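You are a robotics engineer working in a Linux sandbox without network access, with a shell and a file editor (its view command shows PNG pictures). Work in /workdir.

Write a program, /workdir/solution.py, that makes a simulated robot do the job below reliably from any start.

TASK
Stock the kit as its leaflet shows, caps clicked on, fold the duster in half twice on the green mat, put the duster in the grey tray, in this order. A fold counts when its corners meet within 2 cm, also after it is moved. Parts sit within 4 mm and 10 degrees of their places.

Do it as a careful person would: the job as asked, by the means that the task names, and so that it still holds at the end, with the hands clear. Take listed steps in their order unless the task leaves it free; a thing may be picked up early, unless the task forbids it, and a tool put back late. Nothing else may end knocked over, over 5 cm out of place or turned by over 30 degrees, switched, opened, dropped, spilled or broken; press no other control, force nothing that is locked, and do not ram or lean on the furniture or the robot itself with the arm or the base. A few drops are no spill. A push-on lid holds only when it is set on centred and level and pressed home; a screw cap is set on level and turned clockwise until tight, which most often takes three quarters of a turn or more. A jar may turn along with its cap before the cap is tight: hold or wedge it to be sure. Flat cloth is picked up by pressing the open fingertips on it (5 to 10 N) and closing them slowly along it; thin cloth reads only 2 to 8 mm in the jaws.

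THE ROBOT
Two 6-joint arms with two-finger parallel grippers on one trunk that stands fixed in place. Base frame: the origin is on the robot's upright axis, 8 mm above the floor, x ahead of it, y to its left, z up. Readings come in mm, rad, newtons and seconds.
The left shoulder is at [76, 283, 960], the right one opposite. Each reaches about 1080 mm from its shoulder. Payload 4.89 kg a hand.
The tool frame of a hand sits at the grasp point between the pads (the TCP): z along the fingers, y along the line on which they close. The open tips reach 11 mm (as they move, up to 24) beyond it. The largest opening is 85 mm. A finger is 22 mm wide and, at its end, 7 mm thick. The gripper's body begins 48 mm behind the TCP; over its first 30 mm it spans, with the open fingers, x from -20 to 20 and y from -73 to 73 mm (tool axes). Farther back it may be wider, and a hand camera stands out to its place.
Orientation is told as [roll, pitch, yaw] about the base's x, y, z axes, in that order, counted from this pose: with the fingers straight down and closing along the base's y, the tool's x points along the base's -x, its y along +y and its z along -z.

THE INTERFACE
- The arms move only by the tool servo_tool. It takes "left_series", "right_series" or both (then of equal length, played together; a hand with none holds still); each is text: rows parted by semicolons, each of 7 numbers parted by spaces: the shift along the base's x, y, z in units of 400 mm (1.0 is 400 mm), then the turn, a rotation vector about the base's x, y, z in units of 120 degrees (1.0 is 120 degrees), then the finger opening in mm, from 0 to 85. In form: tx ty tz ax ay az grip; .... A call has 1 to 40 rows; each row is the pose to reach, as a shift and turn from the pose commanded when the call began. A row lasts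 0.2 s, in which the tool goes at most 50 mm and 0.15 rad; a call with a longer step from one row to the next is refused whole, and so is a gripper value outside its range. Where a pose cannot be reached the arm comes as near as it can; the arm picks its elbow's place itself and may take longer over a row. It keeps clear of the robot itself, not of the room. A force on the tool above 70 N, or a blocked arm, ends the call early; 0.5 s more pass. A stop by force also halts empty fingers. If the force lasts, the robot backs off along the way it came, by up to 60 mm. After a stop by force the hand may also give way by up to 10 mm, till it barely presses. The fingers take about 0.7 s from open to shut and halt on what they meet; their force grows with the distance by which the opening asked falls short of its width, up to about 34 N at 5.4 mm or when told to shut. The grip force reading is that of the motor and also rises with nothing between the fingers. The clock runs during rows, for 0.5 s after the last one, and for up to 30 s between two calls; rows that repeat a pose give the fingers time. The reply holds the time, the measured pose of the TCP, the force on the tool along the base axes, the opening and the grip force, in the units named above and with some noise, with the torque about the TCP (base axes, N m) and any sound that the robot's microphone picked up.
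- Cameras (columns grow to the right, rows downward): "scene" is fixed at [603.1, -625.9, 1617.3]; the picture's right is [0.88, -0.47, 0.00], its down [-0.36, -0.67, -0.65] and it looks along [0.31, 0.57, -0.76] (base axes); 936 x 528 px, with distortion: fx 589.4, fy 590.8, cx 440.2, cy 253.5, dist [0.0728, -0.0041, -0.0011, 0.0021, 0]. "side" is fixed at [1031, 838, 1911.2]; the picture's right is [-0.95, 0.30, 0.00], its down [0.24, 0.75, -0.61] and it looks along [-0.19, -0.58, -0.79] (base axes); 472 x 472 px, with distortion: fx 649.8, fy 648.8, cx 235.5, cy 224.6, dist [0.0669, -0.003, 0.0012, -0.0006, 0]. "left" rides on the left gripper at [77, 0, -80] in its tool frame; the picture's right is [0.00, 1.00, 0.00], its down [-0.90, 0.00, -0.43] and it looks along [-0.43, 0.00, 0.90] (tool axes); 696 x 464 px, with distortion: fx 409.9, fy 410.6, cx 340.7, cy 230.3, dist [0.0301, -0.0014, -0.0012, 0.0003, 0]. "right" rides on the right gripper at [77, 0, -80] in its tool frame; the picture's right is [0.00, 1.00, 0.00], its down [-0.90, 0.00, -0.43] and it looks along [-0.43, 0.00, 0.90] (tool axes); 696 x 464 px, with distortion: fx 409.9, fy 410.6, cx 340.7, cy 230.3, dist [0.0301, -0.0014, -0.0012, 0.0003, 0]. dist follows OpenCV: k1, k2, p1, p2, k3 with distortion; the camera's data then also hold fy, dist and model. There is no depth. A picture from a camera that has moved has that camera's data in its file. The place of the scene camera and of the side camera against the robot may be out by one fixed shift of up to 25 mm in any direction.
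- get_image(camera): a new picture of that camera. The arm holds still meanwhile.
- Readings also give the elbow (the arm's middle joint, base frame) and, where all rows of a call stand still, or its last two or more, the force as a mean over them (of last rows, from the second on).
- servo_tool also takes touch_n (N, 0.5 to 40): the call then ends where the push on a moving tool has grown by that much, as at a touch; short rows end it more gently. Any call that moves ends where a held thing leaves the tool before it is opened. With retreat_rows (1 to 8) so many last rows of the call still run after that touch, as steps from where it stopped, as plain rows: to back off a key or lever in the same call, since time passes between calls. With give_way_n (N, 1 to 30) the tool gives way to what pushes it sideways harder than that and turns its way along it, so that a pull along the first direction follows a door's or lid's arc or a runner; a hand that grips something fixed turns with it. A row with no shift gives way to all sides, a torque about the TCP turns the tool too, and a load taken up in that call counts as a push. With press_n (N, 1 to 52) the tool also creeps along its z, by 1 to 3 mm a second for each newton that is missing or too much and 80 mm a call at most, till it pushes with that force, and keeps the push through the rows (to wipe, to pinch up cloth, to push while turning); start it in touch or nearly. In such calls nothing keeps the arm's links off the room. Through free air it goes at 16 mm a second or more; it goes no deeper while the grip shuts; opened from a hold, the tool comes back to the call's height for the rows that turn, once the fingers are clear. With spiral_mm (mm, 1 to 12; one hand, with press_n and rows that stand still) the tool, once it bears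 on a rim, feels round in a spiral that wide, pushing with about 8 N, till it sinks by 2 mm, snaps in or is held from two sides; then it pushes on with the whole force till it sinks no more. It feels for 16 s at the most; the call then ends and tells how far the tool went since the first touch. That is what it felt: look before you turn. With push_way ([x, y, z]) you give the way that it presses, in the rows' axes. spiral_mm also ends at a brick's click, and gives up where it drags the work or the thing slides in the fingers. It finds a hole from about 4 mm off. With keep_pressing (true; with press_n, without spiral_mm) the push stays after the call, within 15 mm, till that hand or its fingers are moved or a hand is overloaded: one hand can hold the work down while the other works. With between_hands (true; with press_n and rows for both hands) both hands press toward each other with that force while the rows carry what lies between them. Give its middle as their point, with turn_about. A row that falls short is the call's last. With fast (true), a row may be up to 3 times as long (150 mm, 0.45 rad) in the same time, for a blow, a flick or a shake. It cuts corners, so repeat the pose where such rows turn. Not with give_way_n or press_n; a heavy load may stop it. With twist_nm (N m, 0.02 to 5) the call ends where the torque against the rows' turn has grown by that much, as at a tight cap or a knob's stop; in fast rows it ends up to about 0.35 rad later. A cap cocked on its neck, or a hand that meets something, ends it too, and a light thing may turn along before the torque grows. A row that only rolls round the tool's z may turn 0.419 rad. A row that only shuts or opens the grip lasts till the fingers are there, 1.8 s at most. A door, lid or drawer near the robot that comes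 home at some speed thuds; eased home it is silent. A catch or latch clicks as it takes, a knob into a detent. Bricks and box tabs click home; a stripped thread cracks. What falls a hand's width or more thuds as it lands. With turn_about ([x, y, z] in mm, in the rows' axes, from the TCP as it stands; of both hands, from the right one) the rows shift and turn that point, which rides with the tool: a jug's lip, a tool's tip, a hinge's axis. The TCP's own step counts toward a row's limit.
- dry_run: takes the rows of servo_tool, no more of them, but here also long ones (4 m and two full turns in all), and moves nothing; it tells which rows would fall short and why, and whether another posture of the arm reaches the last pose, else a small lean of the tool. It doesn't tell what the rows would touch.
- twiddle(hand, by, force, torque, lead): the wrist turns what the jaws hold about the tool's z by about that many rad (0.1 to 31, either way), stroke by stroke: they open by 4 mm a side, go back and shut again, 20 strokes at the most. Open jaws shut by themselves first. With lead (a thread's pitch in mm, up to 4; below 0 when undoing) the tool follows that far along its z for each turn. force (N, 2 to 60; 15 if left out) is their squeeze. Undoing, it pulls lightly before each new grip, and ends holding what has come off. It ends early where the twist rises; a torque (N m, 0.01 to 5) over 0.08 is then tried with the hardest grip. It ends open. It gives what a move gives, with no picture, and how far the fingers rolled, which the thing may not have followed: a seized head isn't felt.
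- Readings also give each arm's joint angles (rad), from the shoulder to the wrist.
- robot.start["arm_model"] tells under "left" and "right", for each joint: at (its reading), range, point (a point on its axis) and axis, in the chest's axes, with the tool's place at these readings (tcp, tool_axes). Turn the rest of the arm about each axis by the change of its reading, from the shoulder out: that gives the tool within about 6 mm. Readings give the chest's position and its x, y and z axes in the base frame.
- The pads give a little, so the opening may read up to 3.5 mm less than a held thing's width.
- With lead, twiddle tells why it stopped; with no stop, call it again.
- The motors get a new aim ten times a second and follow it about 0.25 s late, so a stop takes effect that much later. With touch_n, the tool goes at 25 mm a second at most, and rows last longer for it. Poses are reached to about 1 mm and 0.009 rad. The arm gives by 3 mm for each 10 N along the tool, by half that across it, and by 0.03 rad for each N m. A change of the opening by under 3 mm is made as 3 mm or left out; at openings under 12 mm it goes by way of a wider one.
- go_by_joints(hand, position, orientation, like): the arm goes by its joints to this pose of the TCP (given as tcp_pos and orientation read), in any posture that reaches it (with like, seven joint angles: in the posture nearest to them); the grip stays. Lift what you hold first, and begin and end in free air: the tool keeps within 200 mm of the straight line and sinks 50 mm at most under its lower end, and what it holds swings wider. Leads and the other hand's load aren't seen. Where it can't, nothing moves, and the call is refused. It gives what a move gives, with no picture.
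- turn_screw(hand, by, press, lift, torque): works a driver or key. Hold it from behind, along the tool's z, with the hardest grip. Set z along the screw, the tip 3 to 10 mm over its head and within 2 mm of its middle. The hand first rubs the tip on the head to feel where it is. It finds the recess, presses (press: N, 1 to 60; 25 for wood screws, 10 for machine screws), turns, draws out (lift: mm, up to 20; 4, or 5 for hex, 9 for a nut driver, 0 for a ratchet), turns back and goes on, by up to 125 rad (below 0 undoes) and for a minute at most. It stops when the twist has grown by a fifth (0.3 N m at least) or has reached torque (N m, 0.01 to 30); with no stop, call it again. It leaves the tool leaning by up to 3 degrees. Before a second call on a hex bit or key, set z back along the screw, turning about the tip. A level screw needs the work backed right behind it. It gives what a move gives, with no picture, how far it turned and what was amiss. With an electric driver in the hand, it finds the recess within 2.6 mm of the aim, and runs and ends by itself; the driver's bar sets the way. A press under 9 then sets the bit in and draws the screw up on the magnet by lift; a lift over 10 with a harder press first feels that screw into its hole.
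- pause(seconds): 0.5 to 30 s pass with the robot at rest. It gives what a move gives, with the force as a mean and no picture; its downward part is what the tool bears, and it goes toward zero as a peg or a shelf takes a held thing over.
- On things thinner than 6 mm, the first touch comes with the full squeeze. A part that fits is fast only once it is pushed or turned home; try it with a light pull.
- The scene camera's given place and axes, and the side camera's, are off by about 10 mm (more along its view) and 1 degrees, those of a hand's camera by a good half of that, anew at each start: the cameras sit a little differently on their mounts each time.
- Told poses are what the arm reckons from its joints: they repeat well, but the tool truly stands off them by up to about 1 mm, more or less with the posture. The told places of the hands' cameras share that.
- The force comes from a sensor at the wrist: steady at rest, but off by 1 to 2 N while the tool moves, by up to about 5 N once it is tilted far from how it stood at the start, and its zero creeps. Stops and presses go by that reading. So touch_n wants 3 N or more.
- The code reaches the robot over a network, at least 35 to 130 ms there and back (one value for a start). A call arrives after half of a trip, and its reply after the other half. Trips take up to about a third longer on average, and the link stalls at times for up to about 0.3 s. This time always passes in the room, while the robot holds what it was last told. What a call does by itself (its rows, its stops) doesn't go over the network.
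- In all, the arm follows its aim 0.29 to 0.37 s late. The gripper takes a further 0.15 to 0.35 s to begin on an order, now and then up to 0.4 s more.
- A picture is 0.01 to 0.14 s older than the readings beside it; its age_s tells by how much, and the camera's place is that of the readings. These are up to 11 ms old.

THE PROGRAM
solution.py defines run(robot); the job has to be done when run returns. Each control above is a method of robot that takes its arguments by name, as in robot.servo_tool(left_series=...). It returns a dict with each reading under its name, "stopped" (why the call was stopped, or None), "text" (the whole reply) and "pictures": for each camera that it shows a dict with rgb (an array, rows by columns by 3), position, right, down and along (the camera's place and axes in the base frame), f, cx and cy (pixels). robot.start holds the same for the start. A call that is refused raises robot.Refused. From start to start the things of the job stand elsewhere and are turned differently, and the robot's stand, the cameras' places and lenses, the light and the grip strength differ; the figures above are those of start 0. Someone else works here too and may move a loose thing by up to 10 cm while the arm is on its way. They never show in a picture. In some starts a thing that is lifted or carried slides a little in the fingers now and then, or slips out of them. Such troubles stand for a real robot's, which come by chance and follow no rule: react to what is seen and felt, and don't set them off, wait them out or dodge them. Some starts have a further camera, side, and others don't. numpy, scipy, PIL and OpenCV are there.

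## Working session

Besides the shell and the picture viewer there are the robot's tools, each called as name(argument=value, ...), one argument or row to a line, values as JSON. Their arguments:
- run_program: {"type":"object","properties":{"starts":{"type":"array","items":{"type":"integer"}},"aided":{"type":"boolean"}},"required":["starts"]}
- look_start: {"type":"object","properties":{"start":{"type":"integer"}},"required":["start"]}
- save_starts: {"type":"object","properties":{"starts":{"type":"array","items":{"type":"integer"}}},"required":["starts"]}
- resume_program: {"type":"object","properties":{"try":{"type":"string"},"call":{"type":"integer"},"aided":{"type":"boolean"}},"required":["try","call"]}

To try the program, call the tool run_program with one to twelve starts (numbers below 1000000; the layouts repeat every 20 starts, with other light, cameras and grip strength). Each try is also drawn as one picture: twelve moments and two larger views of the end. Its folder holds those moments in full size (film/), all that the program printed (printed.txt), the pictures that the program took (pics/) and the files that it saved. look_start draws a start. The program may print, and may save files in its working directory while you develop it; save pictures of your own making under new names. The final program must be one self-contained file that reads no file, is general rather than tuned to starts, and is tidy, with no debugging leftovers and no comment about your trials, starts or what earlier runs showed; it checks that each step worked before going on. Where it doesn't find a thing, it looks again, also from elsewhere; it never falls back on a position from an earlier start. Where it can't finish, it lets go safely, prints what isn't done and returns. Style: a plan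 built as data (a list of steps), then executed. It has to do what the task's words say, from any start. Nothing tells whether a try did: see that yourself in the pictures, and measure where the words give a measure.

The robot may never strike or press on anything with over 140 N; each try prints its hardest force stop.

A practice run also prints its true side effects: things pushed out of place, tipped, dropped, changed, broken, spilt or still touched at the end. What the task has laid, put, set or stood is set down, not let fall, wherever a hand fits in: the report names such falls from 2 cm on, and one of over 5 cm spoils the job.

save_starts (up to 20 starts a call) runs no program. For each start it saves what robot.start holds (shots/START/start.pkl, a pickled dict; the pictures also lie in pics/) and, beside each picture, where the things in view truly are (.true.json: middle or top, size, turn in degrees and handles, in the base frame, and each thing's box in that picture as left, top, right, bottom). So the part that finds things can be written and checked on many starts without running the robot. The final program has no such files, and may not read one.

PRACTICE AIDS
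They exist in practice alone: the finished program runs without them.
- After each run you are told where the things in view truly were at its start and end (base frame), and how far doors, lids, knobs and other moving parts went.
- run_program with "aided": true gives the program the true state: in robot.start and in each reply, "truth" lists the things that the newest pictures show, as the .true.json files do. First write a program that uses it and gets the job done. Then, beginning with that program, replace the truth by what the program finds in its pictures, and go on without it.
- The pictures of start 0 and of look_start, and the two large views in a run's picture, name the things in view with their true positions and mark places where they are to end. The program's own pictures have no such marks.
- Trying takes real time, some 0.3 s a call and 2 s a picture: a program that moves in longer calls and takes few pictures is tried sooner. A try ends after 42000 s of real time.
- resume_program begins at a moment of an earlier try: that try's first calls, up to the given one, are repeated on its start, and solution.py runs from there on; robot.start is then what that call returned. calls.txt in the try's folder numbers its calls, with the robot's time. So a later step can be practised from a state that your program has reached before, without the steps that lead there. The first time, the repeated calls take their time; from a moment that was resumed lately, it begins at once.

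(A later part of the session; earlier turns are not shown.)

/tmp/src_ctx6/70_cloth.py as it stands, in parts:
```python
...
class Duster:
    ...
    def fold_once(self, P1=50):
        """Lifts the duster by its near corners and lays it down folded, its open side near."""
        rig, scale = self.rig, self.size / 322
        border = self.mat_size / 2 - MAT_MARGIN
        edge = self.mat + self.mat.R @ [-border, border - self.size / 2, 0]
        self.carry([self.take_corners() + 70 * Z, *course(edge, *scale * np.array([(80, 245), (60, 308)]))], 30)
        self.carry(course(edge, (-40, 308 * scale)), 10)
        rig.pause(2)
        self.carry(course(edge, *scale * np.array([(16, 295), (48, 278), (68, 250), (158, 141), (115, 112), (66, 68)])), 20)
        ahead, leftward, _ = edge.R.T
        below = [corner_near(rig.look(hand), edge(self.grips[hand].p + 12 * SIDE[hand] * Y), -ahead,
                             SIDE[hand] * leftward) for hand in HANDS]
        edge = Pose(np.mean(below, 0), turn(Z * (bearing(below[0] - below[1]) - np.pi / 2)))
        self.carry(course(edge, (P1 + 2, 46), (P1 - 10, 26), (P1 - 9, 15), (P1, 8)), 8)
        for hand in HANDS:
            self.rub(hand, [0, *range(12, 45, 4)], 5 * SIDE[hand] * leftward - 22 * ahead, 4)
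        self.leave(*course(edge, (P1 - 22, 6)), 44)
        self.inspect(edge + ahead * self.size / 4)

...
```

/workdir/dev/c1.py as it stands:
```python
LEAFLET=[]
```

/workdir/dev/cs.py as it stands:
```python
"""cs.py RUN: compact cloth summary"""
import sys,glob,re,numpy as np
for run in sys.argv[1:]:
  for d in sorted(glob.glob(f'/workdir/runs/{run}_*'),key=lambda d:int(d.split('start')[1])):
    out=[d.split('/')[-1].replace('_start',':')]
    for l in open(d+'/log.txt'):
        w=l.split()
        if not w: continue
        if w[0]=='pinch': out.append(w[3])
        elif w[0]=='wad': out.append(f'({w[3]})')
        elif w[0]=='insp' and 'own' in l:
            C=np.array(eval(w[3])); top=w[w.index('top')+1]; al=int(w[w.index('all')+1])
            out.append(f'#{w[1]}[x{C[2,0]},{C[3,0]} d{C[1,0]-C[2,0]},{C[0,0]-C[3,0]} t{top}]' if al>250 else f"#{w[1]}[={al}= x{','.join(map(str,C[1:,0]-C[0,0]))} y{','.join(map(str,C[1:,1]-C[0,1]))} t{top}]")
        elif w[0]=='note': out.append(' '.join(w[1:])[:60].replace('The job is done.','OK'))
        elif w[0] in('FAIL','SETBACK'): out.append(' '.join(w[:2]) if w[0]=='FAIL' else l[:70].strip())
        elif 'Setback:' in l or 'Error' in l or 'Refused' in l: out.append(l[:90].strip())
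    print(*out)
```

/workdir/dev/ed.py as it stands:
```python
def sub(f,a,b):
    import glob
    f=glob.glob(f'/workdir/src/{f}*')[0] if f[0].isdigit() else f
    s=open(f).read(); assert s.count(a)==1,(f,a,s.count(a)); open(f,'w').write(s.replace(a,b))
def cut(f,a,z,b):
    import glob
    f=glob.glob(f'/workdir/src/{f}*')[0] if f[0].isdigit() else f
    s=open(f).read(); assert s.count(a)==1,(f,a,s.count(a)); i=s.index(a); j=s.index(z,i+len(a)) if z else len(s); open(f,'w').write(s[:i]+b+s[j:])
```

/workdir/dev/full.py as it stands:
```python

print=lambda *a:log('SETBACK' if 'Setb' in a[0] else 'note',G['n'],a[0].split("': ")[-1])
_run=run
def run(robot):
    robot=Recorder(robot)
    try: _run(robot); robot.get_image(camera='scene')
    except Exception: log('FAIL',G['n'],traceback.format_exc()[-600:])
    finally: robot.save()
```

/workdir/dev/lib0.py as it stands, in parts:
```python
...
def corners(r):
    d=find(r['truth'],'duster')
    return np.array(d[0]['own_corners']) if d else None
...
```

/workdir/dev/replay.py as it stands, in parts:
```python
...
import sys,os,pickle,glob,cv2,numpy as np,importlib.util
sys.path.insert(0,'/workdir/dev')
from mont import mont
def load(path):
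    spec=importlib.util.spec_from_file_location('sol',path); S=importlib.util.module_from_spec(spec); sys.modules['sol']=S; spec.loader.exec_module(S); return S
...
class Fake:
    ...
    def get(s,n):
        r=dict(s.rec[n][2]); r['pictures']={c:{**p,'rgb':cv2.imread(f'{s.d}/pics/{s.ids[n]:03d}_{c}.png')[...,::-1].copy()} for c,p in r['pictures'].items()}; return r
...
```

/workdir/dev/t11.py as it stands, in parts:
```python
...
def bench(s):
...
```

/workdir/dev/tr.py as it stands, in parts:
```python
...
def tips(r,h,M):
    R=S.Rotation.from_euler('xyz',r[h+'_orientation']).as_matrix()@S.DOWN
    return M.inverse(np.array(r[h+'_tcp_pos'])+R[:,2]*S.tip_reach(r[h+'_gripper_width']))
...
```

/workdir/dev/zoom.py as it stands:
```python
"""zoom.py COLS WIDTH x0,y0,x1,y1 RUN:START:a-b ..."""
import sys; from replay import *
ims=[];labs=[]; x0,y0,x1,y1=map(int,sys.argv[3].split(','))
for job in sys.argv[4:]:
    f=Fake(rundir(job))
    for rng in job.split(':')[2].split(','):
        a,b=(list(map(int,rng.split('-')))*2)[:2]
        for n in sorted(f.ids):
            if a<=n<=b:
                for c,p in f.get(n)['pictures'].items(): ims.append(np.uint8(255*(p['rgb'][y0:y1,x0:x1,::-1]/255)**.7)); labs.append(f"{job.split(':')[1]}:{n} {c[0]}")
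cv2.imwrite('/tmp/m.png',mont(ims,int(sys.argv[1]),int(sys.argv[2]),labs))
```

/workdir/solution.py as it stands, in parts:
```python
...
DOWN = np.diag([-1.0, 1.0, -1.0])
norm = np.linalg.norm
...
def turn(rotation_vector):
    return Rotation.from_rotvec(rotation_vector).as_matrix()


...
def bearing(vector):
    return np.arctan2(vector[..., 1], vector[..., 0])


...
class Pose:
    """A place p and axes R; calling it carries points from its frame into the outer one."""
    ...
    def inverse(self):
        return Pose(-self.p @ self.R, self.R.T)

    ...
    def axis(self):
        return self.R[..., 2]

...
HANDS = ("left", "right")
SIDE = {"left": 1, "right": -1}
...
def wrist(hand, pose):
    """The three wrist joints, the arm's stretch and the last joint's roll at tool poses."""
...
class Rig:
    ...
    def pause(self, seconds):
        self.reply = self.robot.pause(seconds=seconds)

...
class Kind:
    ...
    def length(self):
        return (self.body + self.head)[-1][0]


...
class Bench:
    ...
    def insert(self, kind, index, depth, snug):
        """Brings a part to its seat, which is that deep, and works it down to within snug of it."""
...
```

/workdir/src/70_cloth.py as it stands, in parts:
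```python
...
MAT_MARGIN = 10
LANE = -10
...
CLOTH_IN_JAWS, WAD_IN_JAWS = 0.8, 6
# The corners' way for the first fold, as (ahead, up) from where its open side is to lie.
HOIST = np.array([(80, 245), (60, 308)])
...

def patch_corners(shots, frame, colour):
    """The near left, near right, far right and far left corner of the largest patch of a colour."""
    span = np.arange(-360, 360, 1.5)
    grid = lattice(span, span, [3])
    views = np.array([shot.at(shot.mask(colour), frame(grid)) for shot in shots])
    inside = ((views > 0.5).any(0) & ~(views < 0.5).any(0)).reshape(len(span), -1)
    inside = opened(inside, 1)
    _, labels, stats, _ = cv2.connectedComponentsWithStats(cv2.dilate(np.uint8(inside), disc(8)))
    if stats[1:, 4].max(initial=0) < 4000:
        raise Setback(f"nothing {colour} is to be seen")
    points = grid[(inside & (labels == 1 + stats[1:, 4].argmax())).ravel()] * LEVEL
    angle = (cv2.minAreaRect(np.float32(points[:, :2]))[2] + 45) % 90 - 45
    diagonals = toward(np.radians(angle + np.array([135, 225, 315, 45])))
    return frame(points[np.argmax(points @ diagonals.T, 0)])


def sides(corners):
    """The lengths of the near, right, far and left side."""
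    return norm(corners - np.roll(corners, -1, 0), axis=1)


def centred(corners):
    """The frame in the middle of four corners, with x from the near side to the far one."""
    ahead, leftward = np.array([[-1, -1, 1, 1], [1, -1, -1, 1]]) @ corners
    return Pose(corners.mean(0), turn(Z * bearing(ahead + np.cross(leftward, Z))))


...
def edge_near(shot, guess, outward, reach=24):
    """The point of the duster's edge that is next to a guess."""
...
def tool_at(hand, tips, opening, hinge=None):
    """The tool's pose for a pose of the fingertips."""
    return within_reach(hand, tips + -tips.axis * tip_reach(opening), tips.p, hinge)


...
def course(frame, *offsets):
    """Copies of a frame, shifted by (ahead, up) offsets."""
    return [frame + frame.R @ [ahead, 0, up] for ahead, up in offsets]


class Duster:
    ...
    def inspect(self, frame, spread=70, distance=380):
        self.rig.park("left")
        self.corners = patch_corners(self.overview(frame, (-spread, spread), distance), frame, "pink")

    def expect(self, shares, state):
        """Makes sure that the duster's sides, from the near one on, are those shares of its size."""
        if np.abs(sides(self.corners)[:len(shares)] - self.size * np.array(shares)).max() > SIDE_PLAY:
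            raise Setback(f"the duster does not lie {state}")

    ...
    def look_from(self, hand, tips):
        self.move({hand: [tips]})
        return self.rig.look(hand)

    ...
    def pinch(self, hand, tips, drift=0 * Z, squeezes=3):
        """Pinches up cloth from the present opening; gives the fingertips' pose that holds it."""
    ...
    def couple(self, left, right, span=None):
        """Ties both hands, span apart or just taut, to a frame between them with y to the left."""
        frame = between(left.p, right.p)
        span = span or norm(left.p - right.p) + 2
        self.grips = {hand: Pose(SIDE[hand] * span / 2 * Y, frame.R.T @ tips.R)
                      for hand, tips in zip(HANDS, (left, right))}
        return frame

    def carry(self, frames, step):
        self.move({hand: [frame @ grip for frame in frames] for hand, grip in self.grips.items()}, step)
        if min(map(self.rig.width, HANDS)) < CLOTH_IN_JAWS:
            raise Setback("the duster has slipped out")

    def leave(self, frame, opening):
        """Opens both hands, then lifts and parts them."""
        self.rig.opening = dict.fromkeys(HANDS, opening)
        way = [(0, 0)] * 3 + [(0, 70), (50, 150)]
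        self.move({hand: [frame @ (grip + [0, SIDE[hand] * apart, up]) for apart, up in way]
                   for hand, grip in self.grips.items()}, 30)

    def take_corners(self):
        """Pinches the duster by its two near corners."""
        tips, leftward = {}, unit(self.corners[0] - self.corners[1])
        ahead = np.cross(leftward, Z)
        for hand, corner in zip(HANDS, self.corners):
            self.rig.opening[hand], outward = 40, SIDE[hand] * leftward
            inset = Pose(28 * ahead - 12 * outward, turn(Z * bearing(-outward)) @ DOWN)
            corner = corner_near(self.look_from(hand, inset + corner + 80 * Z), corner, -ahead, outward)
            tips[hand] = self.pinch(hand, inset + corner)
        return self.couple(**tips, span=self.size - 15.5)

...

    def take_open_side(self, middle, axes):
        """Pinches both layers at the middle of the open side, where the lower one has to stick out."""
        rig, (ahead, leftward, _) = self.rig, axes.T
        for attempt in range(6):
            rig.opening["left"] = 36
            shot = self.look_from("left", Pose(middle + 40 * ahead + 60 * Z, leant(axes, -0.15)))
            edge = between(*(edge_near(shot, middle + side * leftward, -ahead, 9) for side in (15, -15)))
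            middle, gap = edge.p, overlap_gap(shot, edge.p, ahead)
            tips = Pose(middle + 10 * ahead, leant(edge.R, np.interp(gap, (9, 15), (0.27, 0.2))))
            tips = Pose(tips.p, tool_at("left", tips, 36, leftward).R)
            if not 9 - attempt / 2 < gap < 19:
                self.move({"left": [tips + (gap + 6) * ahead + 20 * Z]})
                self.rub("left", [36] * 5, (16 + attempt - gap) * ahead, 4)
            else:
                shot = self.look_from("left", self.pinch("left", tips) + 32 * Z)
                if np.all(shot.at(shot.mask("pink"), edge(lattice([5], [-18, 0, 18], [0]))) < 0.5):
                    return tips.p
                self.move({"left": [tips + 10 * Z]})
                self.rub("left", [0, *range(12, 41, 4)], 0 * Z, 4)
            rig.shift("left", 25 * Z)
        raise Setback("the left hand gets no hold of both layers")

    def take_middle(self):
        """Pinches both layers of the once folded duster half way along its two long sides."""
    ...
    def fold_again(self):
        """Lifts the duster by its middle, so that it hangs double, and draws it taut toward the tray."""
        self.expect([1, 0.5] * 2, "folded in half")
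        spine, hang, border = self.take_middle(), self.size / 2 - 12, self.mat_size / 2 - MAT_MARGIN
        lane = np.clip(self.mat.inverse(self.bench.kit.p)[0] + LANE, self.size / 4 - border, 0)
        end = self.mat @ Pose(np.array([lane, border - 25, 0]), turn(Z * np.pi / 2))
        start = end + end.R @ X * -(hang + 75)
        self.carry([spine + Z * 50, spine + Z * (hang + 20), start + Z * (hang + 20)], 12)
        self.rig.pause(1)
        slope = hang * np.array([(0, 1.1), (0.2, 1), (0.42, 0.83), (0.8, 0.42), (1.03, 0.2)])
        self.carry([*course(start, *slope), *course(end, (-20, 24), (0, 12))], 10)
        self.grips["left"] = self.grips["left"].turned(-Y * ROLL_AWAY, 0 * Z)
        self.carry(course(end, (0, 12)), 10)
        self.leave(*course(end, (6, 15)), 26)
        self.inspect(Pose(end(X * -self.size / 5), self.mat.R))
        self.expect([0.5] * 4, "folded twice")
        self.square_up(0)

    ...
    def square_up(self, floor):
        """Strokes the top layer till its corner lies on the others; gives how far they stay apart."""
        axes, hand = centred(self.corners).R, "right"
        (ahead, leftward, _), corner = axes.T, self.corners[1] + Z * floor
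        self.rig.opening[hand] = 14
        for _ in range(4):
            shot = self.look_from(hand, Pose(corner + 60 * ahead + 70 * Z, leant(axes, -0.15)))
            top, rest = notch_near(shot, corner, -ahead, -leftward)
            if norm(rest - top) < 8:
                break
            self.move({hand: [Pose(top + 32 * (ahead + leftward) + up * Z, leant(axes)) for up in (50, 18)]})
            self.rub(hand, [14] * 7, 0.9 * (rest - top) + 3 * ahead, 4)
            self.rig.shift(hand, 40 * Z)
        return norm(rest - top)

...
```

View /tmp/m.png

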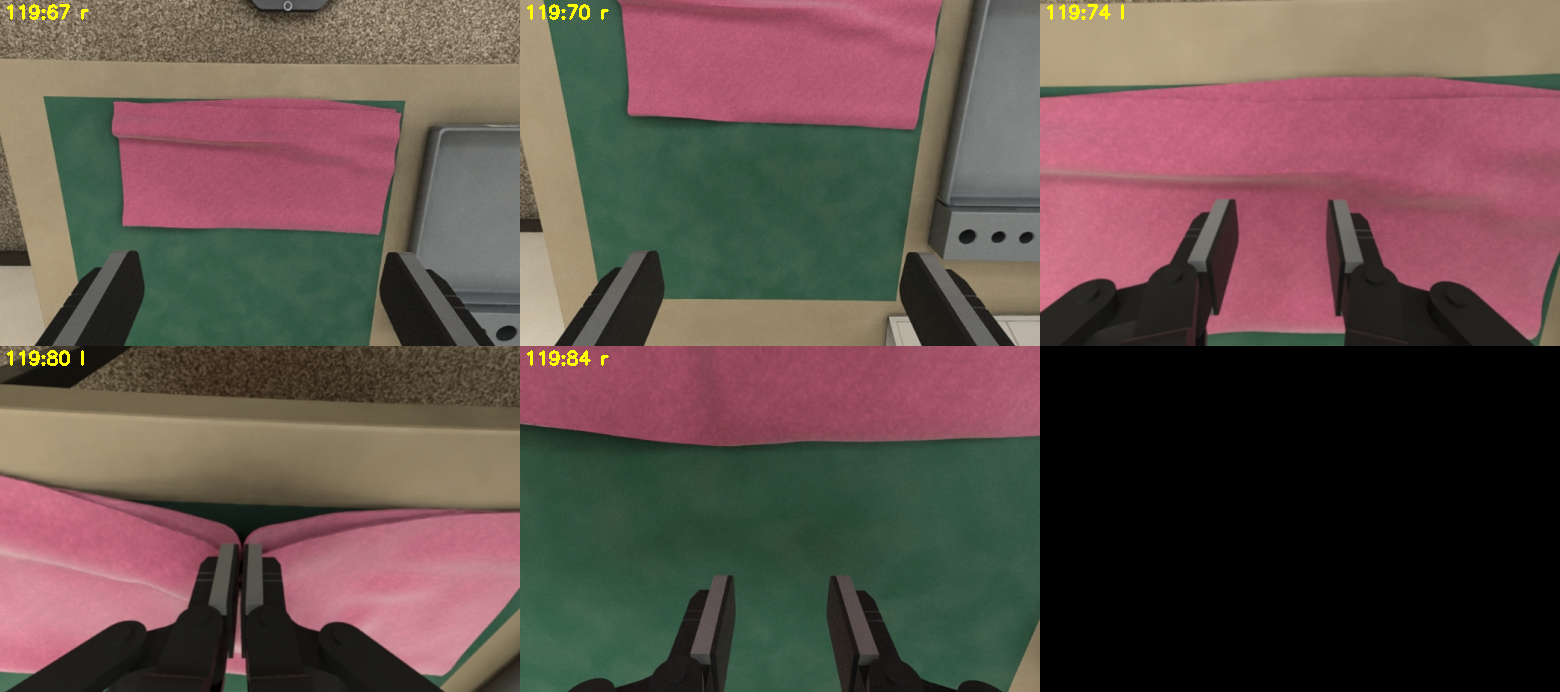

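```bash
cd /workdir/dev; cp ../src/70_cloth.py /workdir/v/70_cloth_corner.py; cat > /tmp/e.py <<'E'
import sys; sys.path.insert(0,'/workdir/dev')
from ed import *
cut('70','    def take_corners(self):','    def take_open_side',
'''    def lay_double(self, spine, end, run_up):
        """Lifts the spine till both halves hang, lays them down behind it and draws them taut."""
        hang = self.size / 2 - 12
        start = end + end.R @ X * -(hang + run_up)
        self.carry([spine + Z * 50, spine + Z * (hang + 20), start + Z * (hang + 20)], 12)
        self.rig.pause(1)
        self.carry([*course(start, *hang * SLOPE), *course(end, (-20, 24), (0, 12))], 10)

    def take_sides(self):
        """Pinches the open duster half way along its left and right sides."""
        tips, (ahead, leftward, _) = {}, centred(self.corners).R.T
        for hand, middle in zip(HANDS, (self.corners + self.corners[::-1]) / 2):
            self.rig.opening[hand], outward = 40, SIDE[hand] * leftward
            inset = Pose(-12 * outward, turn(Z * bearing(-outward)) @ DOWN)
            aim = inset + edge_near(self.look_from(hand, inset + middle + 80 * Z), middle, outward)
            tips[hand] = self.pinch(hand, Pose(aim.p, tool_at(hand, aim + 16 * Z, 40, ahead).R))
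        return self.couple(**tips)

    def fold_once(self):
        """Lifts the duster by its middle and lays it down double, its open side near."""
        self.expect([1] * 4, "spread out")
        border = self.mat_size / 2 - MAT_MARGIN
        end = self.mat + self.mat.R @ [self.size / 2 - 15 - border, border - self.size / 2, 0]
        self.lay_double(self.take_sides(), end, 45)
        self.leave(*course(end, (6, 15)), 26)
        self.inspect(*course(end, (-self.size / 5, 0)))
        self.expect([1, 0.5] * 2, "folded in half")

''')
cut('70','''        spine, hang, border = self.take_middle()''','''        self.grips["left"] = self''',
'''        border = self.mat_size / 2 - MAT_MARGIN
        lane = np.clip(self.mat.inverse(self.bench.kit.p)[0] + LANE, self.size / 4 - border, 0)
        end = self.mat @ Pose(np.array([lane, border - 25, 0]), turn(Z * np.pi / 2))
        self.lay_double(self.take_middle(), end, 75)
''')
cut('70',"# The corners' way",'\n\ndef patch_corners','''# The way (ahead, up) on which a hanging duster is laid down, in shares of its hanging length.
SLOPE = np.array([(0, 1.1), (0.2, 1), (0.42, 0.83), (0.8, 0.42), (1.03, 0.2)])
''')
sub('70','if norm(rest - top) < 8:','if norm(rest - top) < 800:')
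E
python3 /tmp/e.py; ./b.sh c_common.py full.py c1.py
cat > t28.py <<'E'
from replay import *
import json
S=load('/workdir/solution.py')
for s in (0,6,7,10,13,15,19):
    T=[t for f in glob.glob(f'/workdir/shots/{s}/pics/*.true.json') for t in (lambda j:j if isinstance(j,list) else j.get('things',j.get('truth')))(json.load(open(f)))]
    m=[t for t in T if t['name']=='green mat'][0]; d=[t for t in T if t['name']=='duster'][0]
    yaw=(m['yaw']+45)%90-45
    M=S.Pose(np.array(m['top']),S.turn(S.Z*np.radians(yaw)))
    out=[]
    for h,p in (('left',(0,150,16)),('left',(0,150,180))):
      try:  t=S.tool_at(h,S.Pose(M(p),S.DOWN),36,M.R[:,0]); out.append(f"{np.arccos(-t.axis[2]):.2f}/{S.wrist(h,t)[1]:.0f}")
      except Exception as e: out.append('no')
    print(s,*out,M.inverse(d['corners']).round().tolist())
E
python3 t28.py
```

```text
1673 solution.py
0 0.23/805 0.38/806 [[-195.0, 127.0, 2.0], [-136.0, -195.0, 1.0], [191.0, -122.0, 1.0], [135.0, 174.0, 1.0]]
6 0.07/805 0.22/805 [[-189.0, 146.0, 1.0], [-138.0, -178.0, 0.0], [191.0, -113.0, 1.0], [143.0, 184.0, 0.0]]
7 0.16/806 0.38/806 [[-188.0, 119.0, 1.0], [-136.0, -205.0, 1.0], [194.0, -138.0, 1.0], [143.0, 158.0, 1.0]]
10 0.48/806 0.63/806 [[-181.0, 130.0, 2.0], [-140.0, -194.0, 1.0], [191.0, -139.0, 1.0], [151.0, 160.0, 1.0]]
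13 0.86/806 0.97/806 [[-194.0, 129.0, 1.0], [-140.0, -193.0, 0.0], [189.0, -124.0, 1.0], [136.0, 173.0, 0.0]]
15 0.53/806 0.62/806 [[-179.0, 146.0, 2.0], [-127.0, -177.0, 1.0], [203.0, -110.0, 1.0], [151.0, 187.0, 1.0]]
19 0.00/788 0.06/804 [[-190.0, 142.0, 1.0], [-139.0, -182.0, 0.0], [190.0, -117.0, 1.0], [141.0, 180.0, 0.0]]
```

run_program(
  starts=[18,103,111,112,119,115,110,113],
  aided=true,
)

```text
start 18: the program ran to its end; ended at 307 s after 153 calls; force stops 0; side effects: none; picture: runs/048_start18/film.png
truly, at the start (base frame, mm): contact cleaner bottle middle [480.0, 579.0, 784.0], turned 156.0 degrees; screen cleaner bottle middle [450.0, 515.0, 784.0], turned 2.0 degrees; swab tube middle [609.0, 621.0, 784.0], turned -115.0 degrees; soft brush middle [535.0, 520.0, 802.0], turned -93.0 degrees; brass brush middle [595.0, 517.0, 802.0], turned -93.0 degrees; contact pen middle [655.0, 514.0, 799.0], turned -93.0 degrees; bottle cap middle [356.0, 443.0, 753.0], turned 29.0 degrees; bottle cap middle [484.0, 643.0, 753.0], turned -59.0 degrees; bottle cap middle [719.0, 586.0, 753.0], turned 130.0 degrees; pen cap middle [746.0, 483.0, 753.0], turned 56.0 degrees; duster middle [649.0, -11.0, 746.0], its own corners [[436.0, 83.0, 746.0], [546.0, -225.0, 745.0], [858.0, -100.0, 745.0], [755.0, 183.0, 745.0]], 96% lying open; green mat top [645.0, -25.0, 744.0], turned -81.0 degrees; grey tray top [522.0, 319.0, 748.0], turned -81.0 degrees; brush holder middle [595.0, 517.0, 758.0], turned -93.0 degrees; small microphone middle [475.0, 732.0, 759.0], turned -79.0 degrees; small microphone middle [586.0, 751.0, 759.0], turned -77.0 degrees
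truly, at the end (base frame, mm): contact cleaner bottle middle [480.0, 579.0, 784.0], turned 156.0 degrees; screen cleaner bottle middle [450.0, 515.0, 784.0], turned 2.0 degrees; swab tube middle [609.0, 621.0, 784.0], turned -115.0 degrees; soft brush middle [535.0, 520.0, 802.0], turned -93.0 degrees; brass brush middle [595.0, 517.0, 802.0], turned -93.0 degrees; contact pen middle [655.0, 514.0, 799.0], turned -93.0 degrees; bottle cap middle [356.0, 443.0, 753.0], turned 29.0 degrees; bottle cap middle [484.0, 643.0, 753.0], turned -59.0 degrees; bottle cap middle [719.0, 586.0, 753.0], turned 130.0 degrees; pen cap middle [746.0, 483.0, 753.0], turned 56.0 degrees; duster middle [517.0, 301.0, 751.0], its own corners [[455.0, 210.0, 749.0], [454.0, 207.0, 753.0], [459.0, 206.0, 752.0], [457.0, 211.0, 750.0]], 26% lying open; green mat top [645.0, -25.0, 744.0], turned -81.0 degrees; grey tray top [522.0, 319.0, 748.0], turned -81.0 degrees; brush holder middle [595.0, 517.0, 758.0], turned -93.0 degrees; small microphone middle [475.0, 732.0, 759.0], turned -79.0 degrees; small microphone middle [365.0, 714.0, 759.0], turned -84.0 degrees

start 103: the program ran to its end; ended at 256 s after 129 calls; force stops 0; side effects: none; picture: runs/048_start103/film.png
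truly, at the start (base frame, mm): contact cleaner bottle middle [672.0, 282.0, 773.0], turned -55.0 degrees; screen cleaner bottle middle [850.0, 323.0, 773.0], turned 22.0 degrees; swab tube middle [835.0, 204.0, 773.0], turned -166.0 degrees; soft brush middle [767.0, 159.0, 791.0], turned -101.0 degrees; brass brush middle [826.0, 148.0, 791.0], turned -101.0 degrees; contact pen middle [885.0, 136.0, 788.0], turned -101.0 degrees; bottle cap middle [530.0, 245.0, 742.0], turned -75.0 degrees; bottle cap middle [705.0, 203.0, 742.0], turned -37.0 degrees; bottle cap middle [719.0, 327.0, 742.0], turned 9.0 degrees; pen cap middle [578.0, 196.0, 742.0], turned 5.0 degrees; duster middle [636.0, -323.0, 735.0], its own corners [[477.0, -153.0, 735.0], [457.0, -480.0, 734.0], [793.0, -487.0, 734.0], [808.0, -186.0, 734.0]], 96% lying open; green mat top [628.0, -344.0, 733.0], turned -102.0 degrees; grey tray top [636.0, 22.0, 737.0], turned -102.0 degrees; small microphone middle [741.0, 424.0, 748.0], turned -100.0 degrees; small microphone middle [632.0, 447.0, 748.0], turned -105.0 degrees; tall battery pack middle [793.0, 536.0, 795.0], turned -102.0 degrees
truly, at the end (base frame, mm): contact cleaner bottle middle [672.0, 282.0, 773.0], turned -55.0 degrees; screen cleaner bottle middle [850.0, 323.0, 773.0], turned 22.0 degrees; swab tube middle [835.0, 204.0, 773.0], turned -166.0 degrees; soft brush middle [767.0, 159.0, 791.0], turned -101.0 degrees; brass brush middle [826.0, 148.0, 791.0], turned -101.0 degrees; contact pen middle [885.0, 136.0, 788.0], turned -101.0 degrees; bottle cap middle [530.0, 245.0, 742.0], turned -75.0 degrees; bottle cap middle [705.0, 203.0, 742.0], turned -37.0 degrees; bottle cap middle [719.0, 327.0, 742.0], turned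 9.0 degrees; pen cap middle [578.0, 196.0, 742.0], turned 5.0 degrees; duster middle [585.0, -252.0, 742.0], its own corners [[480.0, -295.0, 734.0], [472.0, -290.0, 734.0], [515.0, -344.0, 734.0], [562.0, -285.0, 734.0]], 31% lying open; green mat top [628.0, -344.0, 733.0], turned -102.0 degrees; grey tray top [636.0, 22.0, 737.0], turned -102.0 degrees; spare battery pack middle [641.0, 567.0, 776.0], turned -102.0 degrees; spare battery pack middle [692.0, 557.0, 776.0], turned -102.0 degrees; small microphone middle [632.0, 447.0, 748.0], turned -105.0 degrees

start 111: the program ran to its end; ended at 313 s after 166 calls; force stops 0; side effects: none; picture: runs/048_start111/film.png
truly, at the start (base frame, mm): contact cleaner bottle middle [669.0, 621.0, 777.0], turned -77.0 degrees; screen cleaner bottle middle [433.0, 568.0, 777.0], turned 1.0 degrees; swab tube middle [505.0, 443.0, 777.0], turned -102.0 degrees; soft brush middle [621.0, 439.0, 795.0], turned -58.0 degrees; brass brush middle [672.0, 471.0, 795.0], turned -58.0 degrees; contact pen middle [723.0, 503.0, 792.0], turned -58.0 degrees; bottle cap middle [434.0, 512.0, 746.0], turned -92.0 degrees; bottle cap middle [534.0, 544.0, 746.0], turned -16.0 degrees; bottle cap middle [609.0, 572.0, 746.0], turned 38.0 degrees; pen cap middle [611.0, 626.0, 746.0], turned 29.0 degrees; duster middle [755.0, -78.0, 740.0], its own corners [[537.0, 3.0, 739.0], [666.0, -298.0, 739.0], [969.0, -154.0, 739.0], [848.0, 122.0, 739.0]], 97% lying open; green mat top [756.0, -78.0, 738.0], turned -77.0 degrees; grey tray top [611.0, 258.0, 741.0], turned -77.0 degrees; small microphone middle [429.0, 642.0, 752.0], turned -80.0 degrees; small microphone middle [538.0, 667.0, 752.0], turned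 -75.0 degrees; spare battery pack middle [437.0, 767.0, 780.0], turned -77.0 degrees
truly, at the end (base frame, mm): contact cleaner bottle middle [669.0, 621.0, 777.0], turned -77.0 degrees; screen cleaner bottle middle [433.0, 568.0, 777.0], turned 1.0 degrees; swab tube middle [505.0, 443.0, 777.0], turned -102.0 degrees; soft brush middle [621.0, 439.0, 795.0], turned -58.0 degrees; brass brush middle [672.0, 471.0, 795.0], turned -58.0 degrees; contact pen middle [723.0, 503.0, 792.0], turned -58.0 degrees; bottle cap middle [434.0, 512.0, 746.0], turned -92.0 degrees; bottle cap middle [534.0, 544.0, 746.0], turned -16.0 degrees; bottle cap middle [609.0, 572.0, 746.0], turned 38.0 degrees; pen cap middle [611.0, 626.0, 746.0], turned 29.0 degrees; duster middle [682.0, -1.0, 749.0], its own corners [[578.0, -84.0, 739.0], [573.0, -82.0, 740.0], [684.0, -106.0, 739.0], [713.0, -62.0, 739.0]], 33% lying open; green mat top [756.0, -78.0, 738.0], turned -77.0 degrees; grey tray top [611.0, 258.0, 741.0], turned -77.0 degrees; small microphone middle [429.0, 642.0, 752.0], turned -80.0 degrees; small microphone middle [538.0, 667.0, 752.0], turned -75.0 degrees; spare battery pack middle [386.0, 755.0, 780.0], turned -77.0 degrees

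start 112: the program ran to its end; ended at 335 s after 176 calls; force stops 0; side effects: none; picture: runs/048_start112/film.png
truly, at the start (base frame, mm): contact cleaner bottle middle [540.0, 505.0, 772.0], turned -143.0 degrees; screen cleaner bottle middle [668.0, 554.0, 772.0], turned 175.0 degrees; swab tube middle [608.0, 555.0, 772.0], turned 59.0 degrees; soft brush middle [689.0, 410.0, 790.0], turned -78.0 degrees; brass brush middle [748.0, 422.0, 790.0], turned -78.0 degrees; contact pen middle [806.0, 434.0, 787.0], turned -78.0 degrees; bottle cap middle [484.0, 244.0, 741.0], turned -153.0 degrees; bottle cap middle [577.0, 452.0, 741.0], turned 100.0 degrees; bottle cap middle [524.0, 413.0, 741.0], turned 31.0 degrees; pen cap middle [629.0, 452.0, 741.0], turned -89.0 degrees; duster middle [776.0, -107.0, 735.0], its own corners [[565.0, -7.0, 734.0], [668.0, -318.0, 734.0], [982.0, -201.0, 734.0], [886.0, 85.0, 734.0]], 97% lying open; green mat top [779.0, -134.0, 733.0], turned -80.0 degrees; grey tray top [652.0, 209.0, 736.0], turned -80.0 degrees; small microphone middle [491.0, 602.0, 747.0], turned -83.0 degrees; small microphone middle [601.0, 622.0, 747.0], turned -78.0 degrees; brush holder middle [748.0, 422.0, 746.0], turned -78.0 degrees
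truly, at the end (base frame, mm): contact cleaner bottle middle [540.0, 505.0, 772.0], turned -143.0 degrees; screen cleaner bottle middle [668.0, 554.0, 772.0], turned 175.0 degrees; swab tube middle [608.0, 555.0, 772.0], turned 59.0 degrees; soft brush middle [689.0, 410.0, 790.0], turned -78.0 degrees; brass brush middle [748.0, 422.0, 790.0], turned -78.0 degrees; contact pen middle [806.0, 434.0, 787.0], turned -78.0 degrees; bottle cap middle [484.0, 244.0, 741.0], turned -153.0 degrees; bottle cap middle [577.0, 452.0, 741.0], turned 100.0 degrees; bottle cap middle [524.0, 413.0, 741.0], turned 31.0 degrees; pen cap middle [629.0, 452.0, 741.0], turned -89.0 degrees; duster middle [673.0, 186.0, 747.0], its own corners [[586.0, 96.0, 737.0], [592.0, 100.0, 739.0], [691.0, 64.0, 761.0], [749.0, 85.0, 742.0]], 33% lying open; green mat top [779.0, -134.0, 733.0], turned -80.0 degrees; grey tray top [652.0, 209.0, 736.0], turned -80.0 degrees; small microphone middle [491.0, 602.0, 747.0], turned -83.0 degrees; spare battery pack middle [455.0, 718.0, 775.0], turned -80.0 degrees; spare battery pack middle [506.0, 727.0, 775.0], turned -80.0 degrees

start 119: the program ran to its end; ended at 351 s after 186 calls; force stops 0; side effects: none; picture: runs/048_start119/film.png
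truly, at the start (base frame, mm): contact cleaner bottle middle [438.0, 512.0, 779.0], turned 43.0 degrees; screen cleaner bottle middle [536.0, 595.0, 779.0], turned -32.0 degrees; swab tube middle [542.0, 537.0, 779.0], turned 141.0 degrees; soft brush middle [614.0, 462.0, 797.0], turned -91.0 degrees; brass brush middle [674.0, 461.0, 797.0], turned -91.0 degrees; contact pen middle [734.0, 460.0, 794.0], turned -91.0 degrees; bottle cap middle [779.0, 569.0, 748.0], turned -127.0 degrees; bottle cap middle [710.0, 597.0, 748.0], turned -176.0 degrees; bottle cap middle [461.0, 447.0, 748.0], turned 112.0 degrees; pen cap middle [446.0, 622.0, 748.0], turned 98.0 degrees; duster middle [670.0, -63.0, 741.0], its own corners [[466.0, 49.0, 741.0], [550.0, -268.0, 740.0], [871.0, -169.0, 740.0], [791.0, 122.0, 740.0]], 97% lying open; green mat top [670.0, -72.0, 739.0], turned -84.0 degrees; grey tray top [569.0, 279.0, 743.0], turned -84.0 degrees; small microphone middle [437.0, 683.0, 753.0], turned -87.0 degrees; small microphone middle [549.0, 695.0, 753.0], turned -82.0 degrees; cleaning kit middle [601.0, 283.0, 759.0], turned -84.0 degrees
truly, at the end (base frame, mm): contact cleaner bottle middle [438.0, 512.0, 779.0], turned 43.0 degrees; screen cleaner bottle middle [536.0, 595.0, 779.0], turned -32.0 degrees; swab tube middle [542.0, 537.0, 779.0], turned 141.0 degrees; soft brush middle [614.0, 462.0, 797.0], turned -91.0 degrees; brass brush middle [674.0, 461.0, 797.0], turned -91.0 degrees; contact pen middle [734.0, 460.0, 794.0], turned -91.0 degrees; bottle cap middle [779.0, 569.0, 748.0], turned -127.0 degrees; bottle cap middle [710.0, 597.0, 748.0], turned -176.0 degrees; bottle cap middle [461.0, 447.0, 748.0], turned 112.0 degrees;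 pen cap middle [446.0, 622.0, 748.0], turned 98.0 degrees; duster middle [581.0, 251.0, 750.0], its own corners [[481.0, 169.0, 743.0], [488.0, 171.0, 745.0], [528.0, 160.0, 748.0], [589.0, 153.0, 774.0]], 30% lying open; green mat top [670.0, -72.0, 739.0], turned -84.0 degrees; grey tray top [569.0, 279.0, 743.0], turned -84.0 degrees; small microphone middle [437.0, 683.0, 753.0], turned -87.0 degrees; small microphone middle [549.0, 695.0, 753.0], turned -82.0 degrees; spare battery pack middle [410.0, 801.0, 782.0], turned -84.0 degrees

start 115: the program ran to its end; ended at 279 s after 136 calls; force stops 0; side effects: none; picture: runs/048_start115/film.png
truly, at the start (base frame, mm): contact cleaner bottle middle [660.0, 254.0, 766.0], turned -4.0 degrees; screen cleaner bottle middle [595.0, 168.0, 766.0], turned -52.0 degrees; swab tube middle [739.0, 215.0, 766.0], turned 67.0 degrees; soft brush middle [807.0, 264.0, 784.0], turned -89.0 degrees; brass brush middle [867.0, 266.0, 784.0], turned -89.0 degrees; contact pen middle [927.0, 267.0, 781.0], turned -89.0 degrees; bottle cap middle [644.0, 346.0, 735.0], turned 113.0 degrees; bottle cap middle [711.0, 392.0, 735.0], turned 151.0 degrees; bottle cap middle [785.0, 397.0, 735.0], turned -122.0 degrees; pen cap middle [999.0, 341.0, 735.0], turned -83.0 degrees; duster middle [907.0, -286.0, 729.0], its own corners [[698.0, -183.0, 728.0], [795.0, -496.0, 728.0], [1112.0, -384.0, 728.0], [1020.0, -97.0, 728.0]], 96% lying open; green mat top [896.0, -303.0, 727.0], turned -82.0 degrees; grey tray top [780.0, 44.0, 730.0], turned -82.0 degrees; small microphone middle [632.0, 442.0, 741.0], turned -85.0 degrees; spare battery pack middle [600.0, 559.0, 769.0], turned -82.0 degrees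; small microphone middle [743.0, 458.0, 741.0], turned -80.0 degrees
truly, at the end (base frame, mm): contact cleaner bottle middle [660.0, 254.0, 766.0], turned -4.0 degrees; screen cleaner bottle middle [595.0, 168.0, 766.0], turned -52.0 degrees; swab tube middle [739.0, 215.0, 766.0], turned 67.0 degrees; soft brush middle [807.0, 264.0, 784.0], turned -89.0 degrees; brass brush middle [867.0, 266.0, 784.0], turned -89.0 degrees; contact pen middle [927.0, 267.0, 781.0], turned -89.0 degrees; bottle cap middle [644.0, 346.0, 735.0], turned 113.0 degrees; bottle cap middle [711.0, 392.0, 735.0], turned 151.0 degrees; bottle cap middle [785.0, 397.0, 735.0], turned -122.0 degrees; pen cap middle [999.0, 341.0, 735.0], turned -83.0 degrees; duster middle [825.0, -223.0, 736.0], its own corners [[743.0, -306.0, 728.0], [731.0, -301.0, 728.0], [812.0, -333.0, 728.0], [824.0, -273.0, 728.0]], 31% lying open; green mat top [896.0, -303.0, 727.0], turned -82.0 degrees; grey tray top [780.0, 44.0, 730.0], turned -82.0 degrees; spare battery pack middle [600.0, 559.0, 769.0], turned -82.0 degrees; spare battery pack middle [651.0, 566.0, 769.0], turned -82.0 degrees; small microphone middle [632.0, 442.0, 741.0], turned -85.0 degrees

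start 110: the program ran to its end; ended at 364 s after 187 calls; force stops 0; side effects: none; picture: runs/048_start110/film.png
truly, at the start (base frame, mm): contact cleaner bottle middle [713.0, 219.0, 769.0], turned 66.0 degrees; screen cleaner bottle middle [917.0, 216.0, 769.0], turned -80.0 degrees; swab tube middle [872.0, 150.0, 769.0], turned -129.0 degrees; soft brush middle [765.0, 110.0, 787.0], turned -106.0 degrees; brass brush middle [823.0, 93.0, 787.0], turned -106.0 degrees; contact pen middle [880.0, 76.0, 784.0], turned -106.0 degrees; bottle cap middle [650.0, 214.0, 738.0], turned 172.0 degrees; bottle cap middle [638.0, 115.0, 738.0], turned -44.0 degrees; bottle cap middle [586.0, 118.0, 738.0], turned -67.0 degrees; pen cap middle [565.0, -3.0, 738.0], turned 73.0 degrees; duster middle [700.0, -451.0, 732.0], its own corners [[545.0, -277.0, 731.0], [518.0, -603.0, 731.0], [853.0, -617.0, 731.0], [876.0, -316.0, 731.0]], 96% lying open; green mat top [695.0, -442.0, 730.0], turned -102.0 degrees; grey tray top [708.0, -77.0, 733.0], turned -102.0 degrees; small microphone middle [708.0, 348.0, 744.0], turned -105.0 degrees; small microphone middle [818.0, 324.0, 744.0], turned -100.0 degrees; spare battery pack middle [718.0, 468.0, 772.0], turned -102.0 degrees
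truly, at the end (base frame, mm): contact cleaner bottle middle [713.0, 219.0, 769.0], turned 66.0 degrees; screen cleaner bottle middle [917.0, 216.0, 769.0], turned -80.0 degrees; swab tube middle [872.0, 150.0, 769.0], turned -129.0 degrees; soft brush middle [765.0, 110.0, 787.0], turned -106.0 degrees; brass brush middle [823.0, 93.0, 787.0], turned -106.0 degrees; contact pen middle [880.0, 76.0, 784.0], turned -106.0 degrees; bottle cap middle [650.0, 214.0, 738.0], turned 172.0 degrees; bottle cap middle [638.0, 115.0, 738.0], turned -44.0 degrees; bottle cap middle [586.0, 118.0, 738.0], turned -67.0 degrees; pen cap middle [565.0, -3.0, 738.0], turned 73.0 degrees; duster middle [720.0, -101.0, 737.0], its own corners [[650.0, -182.0, 745.0], [644.0, -181.0, 752.0], [662.0, -184.0, 761.0], [662.0, -185.0, 759.0]], 26% lying open; green mat top [695.0, -442.0, 730.0], turned -102.0 degrees; grey tray top [708.0, -77.0, 733.0], turned -102.0 degrees; spare battery pack middle [718.0, 468.0, 772.0], turned -102.0 degrees; spare battery pack middle [769.0, 457.0, 772.0], turned -102.0 degrees

start 113: the program ran to its end; ended at 254 s after 143 calls; force stops 0; side effects: none; picture: runs/048_start113/film.png
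truly, at the start (base frame, mm): contact cleaner bottle middle [743.0, 351.0, 774.0], turned 115.0 degrees; screen cleaner bottle middle [592.0, 304.0, 774.0], turned -23.0 degrees; swab tube middle [883.0, 256.0, 774.0], turned -154.0 degrees; soft brush middle [730.0, 189.0, 792.0], turned -97.0 degrees; brass brush middle [790.0, 182.0, 792.0], turned -97.0 degrees; contact pen middle [849.0, 174.0, 789.0], turned -97.0 degrees; bottle cap middle [699.0, 265.0, 743.0], turned 20.0 degrees; bottle cap middle [566.0, 374.0, 743.0], turned 105.0 degrees; bottle cap middle [575.0, 222.0, 743.0], turned -23.0 degrees; pen cap middle [801.0, 246.0, 743.0], turned -173.0 degrees; duster middle [630.0, -329.0, 737.0], its own corners [[462.0, -168.0, 736.0], [461.0, -495.0, 736.0], [796.0, -483.0, 736.0], [795.0, -182.0, 736.0]], 97% lying open; green mat top [631.0, -329.0, 735.0], turned -100.0 degrees; grey tray top [631.0, 37.0, 738.0], turned -100.0 degrees; small microphone middle [617.0, 462.0, 749.0], turned -103.0 degrees; small microphone middle [727.0, 442.0, 749.0], turned -98.0 degrees; brush holder middle [790.0, 182.0, 748.0], turned -97.0 degrees
truly, at the end (base frame, mm): contact cleaner bottle middle [743.0, 351.0, 774.0], turned 115.0 degrees; screen cleaner bottle middle [592.0, 304.0, 774.0], turned -23.0 degrees; swab tube middle [883.0, 256.0, 774.0], turned -154.0 degrees; soft brush middle [730.0, 189.0, 792.0], turned -97.0 degrees; brass brush middle [790.0, 182.0, 792.0], turned -97.0 degrees; contact pen middle [849.0, 174.0, 789.0], turned -97.0 degrees; bottle cap middle [699.0, 265.0, 743.0], turned 20.0 degrees; bottle cap middle [566.0, 374.0, 743.0], turned 105.0 degrees; bottle cap middle [575.0, 222.0, 743.0], turned -23.0 degrees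; pen cap middle [801.0, 246.0, 743.0], turned -173.0 degrees; duster middle [586.0, -233.0, 745.0], its own corners [[475.0, -283.0, 736.0], [466.0, -278.0, 736.0], [545.0, -346.0, 736.0], [579.0, -277.0, 736.0]], 31% lying open; green mat top [631.0, -329.0, 735.0], turned -100.0 degrees; grey tray top [631.0, 37.0, 738.0], turned -100.0 degrees; spare battery pack middle [623.0, 582.0, 777.0], turned -100.0 degrees; spare battery pack middle [674.0, 573.0, 777.0], turned -100.0 degrees; small microphone middle [617.0, 462.0, 749.0], turned -103.0 degrees
```

```bash
cd /workdir/dev; python3 cs.py 048 | sed -E 's/ \[\[[^ ]*\]\]//g'
```

```text
048:18 2.6 2.6 #54[x-198,-195 d-6,6 t19] p 5.75 p 9.0 3.6 p 5.75 p 9.5 4.0 (7.3) 7.3 #116[=8= x0,4,1 y-5,-7,-1 t13] N [0,0] =8= 5.9 3.6 #147[=6= x-1,4,3 y-3,-5,0 t17] N [0,0] =6= 152 OK
048:103 2.8 2.8 #54[x-195,-197 d-6,-7 t11] p 23.5 p 20.75 p 11.0 2.8 2.1 #97[=90= x-9,44,79 y3,-42,26 t34] SETBACK 97 the duster does not lie folded twice #106[=90= x-9,44,79 y3,-42,26 t34] SETBACK 106 the duster does not lie folded in half #115[=90= x-9,44,79 y3,-42,26 t34] SETBACK 115 the duster does not lie folded in half #124[=90= x-9,44,79 y3,-42,26 t34] SETBACK 124 the duster does not lie folded in half 128 Not done: fold the duster in half again; lay the duster 
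048:110 2.7 2.7 #54[x-197,-198 d-7,-6 t10] p 18.125 2.7 p 8.875 2.7 p 5.875 p 2.5 p 7.0 p 14.75 3.3 (6.3) 6.3 #130[=25= x-11,2,5 y-4,-25,-23 t21] N [-16,19] =25= 2.1 4.5 SETBACK 153 the duster has slipped out #164[=20= x-6,12,12 y0,0,-1 t31] SETBACK 164 the duster does not lie folded twice #173[=20= x-6,12,12 y0,0,-1 t31] SETBACK 173 the duster does not lie folded twice #182[=20= x-6,12,12 y0,0,-1 t31] SETBACK 182 the duster does not lie folded twice 186 Not done: lay the duster in the tray.
048:111 2.8 2.8 #54[x-197,-198 d-7,-8 t12] p 23.375 p 23.5 p 27.875 p 31.5 p 9.5 2.8 SETBACK 96 the duster's edge is not where it should be #107[x-198,-198 d-50,-48 t24] p 8.5 p 10.25 3.2 (7.6) 7.6 #143[=141= x-4,98,137 y3,-46,-10 t43] SETBACK 143 the duster does not lie folded twice #152[=141= x-4,98,137 y3,-46,-10 t43] SETBACK 152 the duster does not lie folded in half #161[=141= x-4,98,137 y3,-46,-10 t43] SETBACK 161 the duster does not lie folded in half 165 Not done: fold the duster in half again; lay the duster 
048:112 3.6 2.6 #54[x-198,-190 d-7,3 t12] p 4.75 p 10.75 2.0 p 6.75 p 9.125 4.0 (7.6) 7.6 #110[=102= x-29,50,64 y-9,-72,-7 t33] N [0,0] =102= 2.3 4.0 #141[=163= x7,98,159 y2,-50,-40 t50] N [0,0] =163= SETBACK 144 the duster does not lie folded twice #153[=163= x7,98,159 y2,-50,-40 t50] SETBACK 153 the duster does not lie folded twice #162[=163= x7,98,159 y2,-50,-40 t50] SETBACK 162 the duster does not lie folded twice #171[=163= x7,98,159 y2,-50,-40 t50] SETBACK 171 the duster does not lie folded twice 175 Not done: lay the duster in the tray.
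048:113 2.9 2.3 #54[x-192,-192 d-11,-9 t13] p 23.5 p 27.5 p 23.25 p 23.375 p 7.75 2.9 (7.2) 7.2 #111[=113= x-10,80,101 y3,-50,24 t38] SETBACK 111 the duster does not lie folded twice #120[=113= x-10,80,101 y3,-50,24 t38] SETBACK 120 the duster does not lie folded in half #129[=113= x-10,80,101 y3,-50,24 t38] SETBACK 129 the duster does not lie folded in half #138[=113= x-10,80,101 y3,-50,24 t38] SETBACK 138 the duster does not lie folded in half 142 Not done: fold the duster in half again; lay the duster 
048:115 2.0 2.8 #54[x-195,-196 d-5,-8 t13] p 21.0 p 19.0 p 29.75 p 11.25 2.8 (6.8) 6.8 #104[=97= x-11,65,85 y7,-36,22 t41] SETBACK 104 the duster does not lie folded twice #113[=97= x-11,65,85 y7,-36,22 t41] SETBACK 113 the duster does not lie folded in half #122[=97= x-11,65,85 y7,-36,22 t41] SETBACK 122 the duster does not lie folded in half #131[=97= x-11,65,85 y7,-36,22 t41] SETBACK 131 the duster does not lie folded in half 135 Not done: fold the duster in half again; lay the duster 
048:119 (6.7) 3.6 3.1 #63[x-198,-186 d-6,-15 t20] p 23.75 p 27.5 p 23.5 p 23.5 p 17.75 2.8 (7.6) 7.6 #120[=101= x-2,40,98 y1,-23,10 t33] N [-46,25] =101= 2.5 2.5 #151[=113= x7,46,106 y1,-14,-27 t36] N [-46,19] =113= SETBACK 154 the duster does not lie folded twice #163[=113= x7,46,106 y1,-14,-27 t36] SETBACK 163 the duster does not lie folded twice #172[=113= x7,46,106 y1,-14,-27 t36] SETBACK 172 the duster does not lie folded twice #181[=113= x7,46,106 y1,-14,-27 t36] SETBACK 181 the duster does not lie folded twice 185 Not done: lay the duster in the tray.
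```

```bash
cd /workdir/dev; rm -f /tmp/m.png; python3 zoom.py 4 420 100,30,620,340 048:18:51,58 048:103:51,58 048:110:51,58 048:112:51,58 048:113:51,58 048:119:60,67 048:115:51,58 048:111:51,58; grep -h insp ../runs/048_*/log.txt | awk '$2<70{print $4,$15}'
```

```text
[[-204,205,2],[-201,-135,3],[-195,-131,1],[-197,200,1]] [338,165,335,167]
[[-204,205,2],[-204,-134,2],[-197,-131,1],[-198,201,1]] [336,165,335,167]
[[-206,205,3],[-204,-135,2],[-197,-130,1],[-198,200,1]] [335,167,335,167]
[[-187,216,3],[-205,-123,4],[-198,-123,2],[-190,205,2]] [338,168,333,155]
[[-201,207,2],[-203,-133,2],[-192,-130,1],[-192,201,1]] [336,167,339,165]
[[-204,205,4],[-200,-135,3],[-195,-132,2],[-196,201,2]] [338,168,336,167]
[[-201,210,4],[-204,-129,3],[-198,-126,2],[-186,205,2]] [336,168,342,158]
[[-189,214,2],[-204,-125,3],[-198,-125,1],[-195,204,1]] [336,167,333,152]
```

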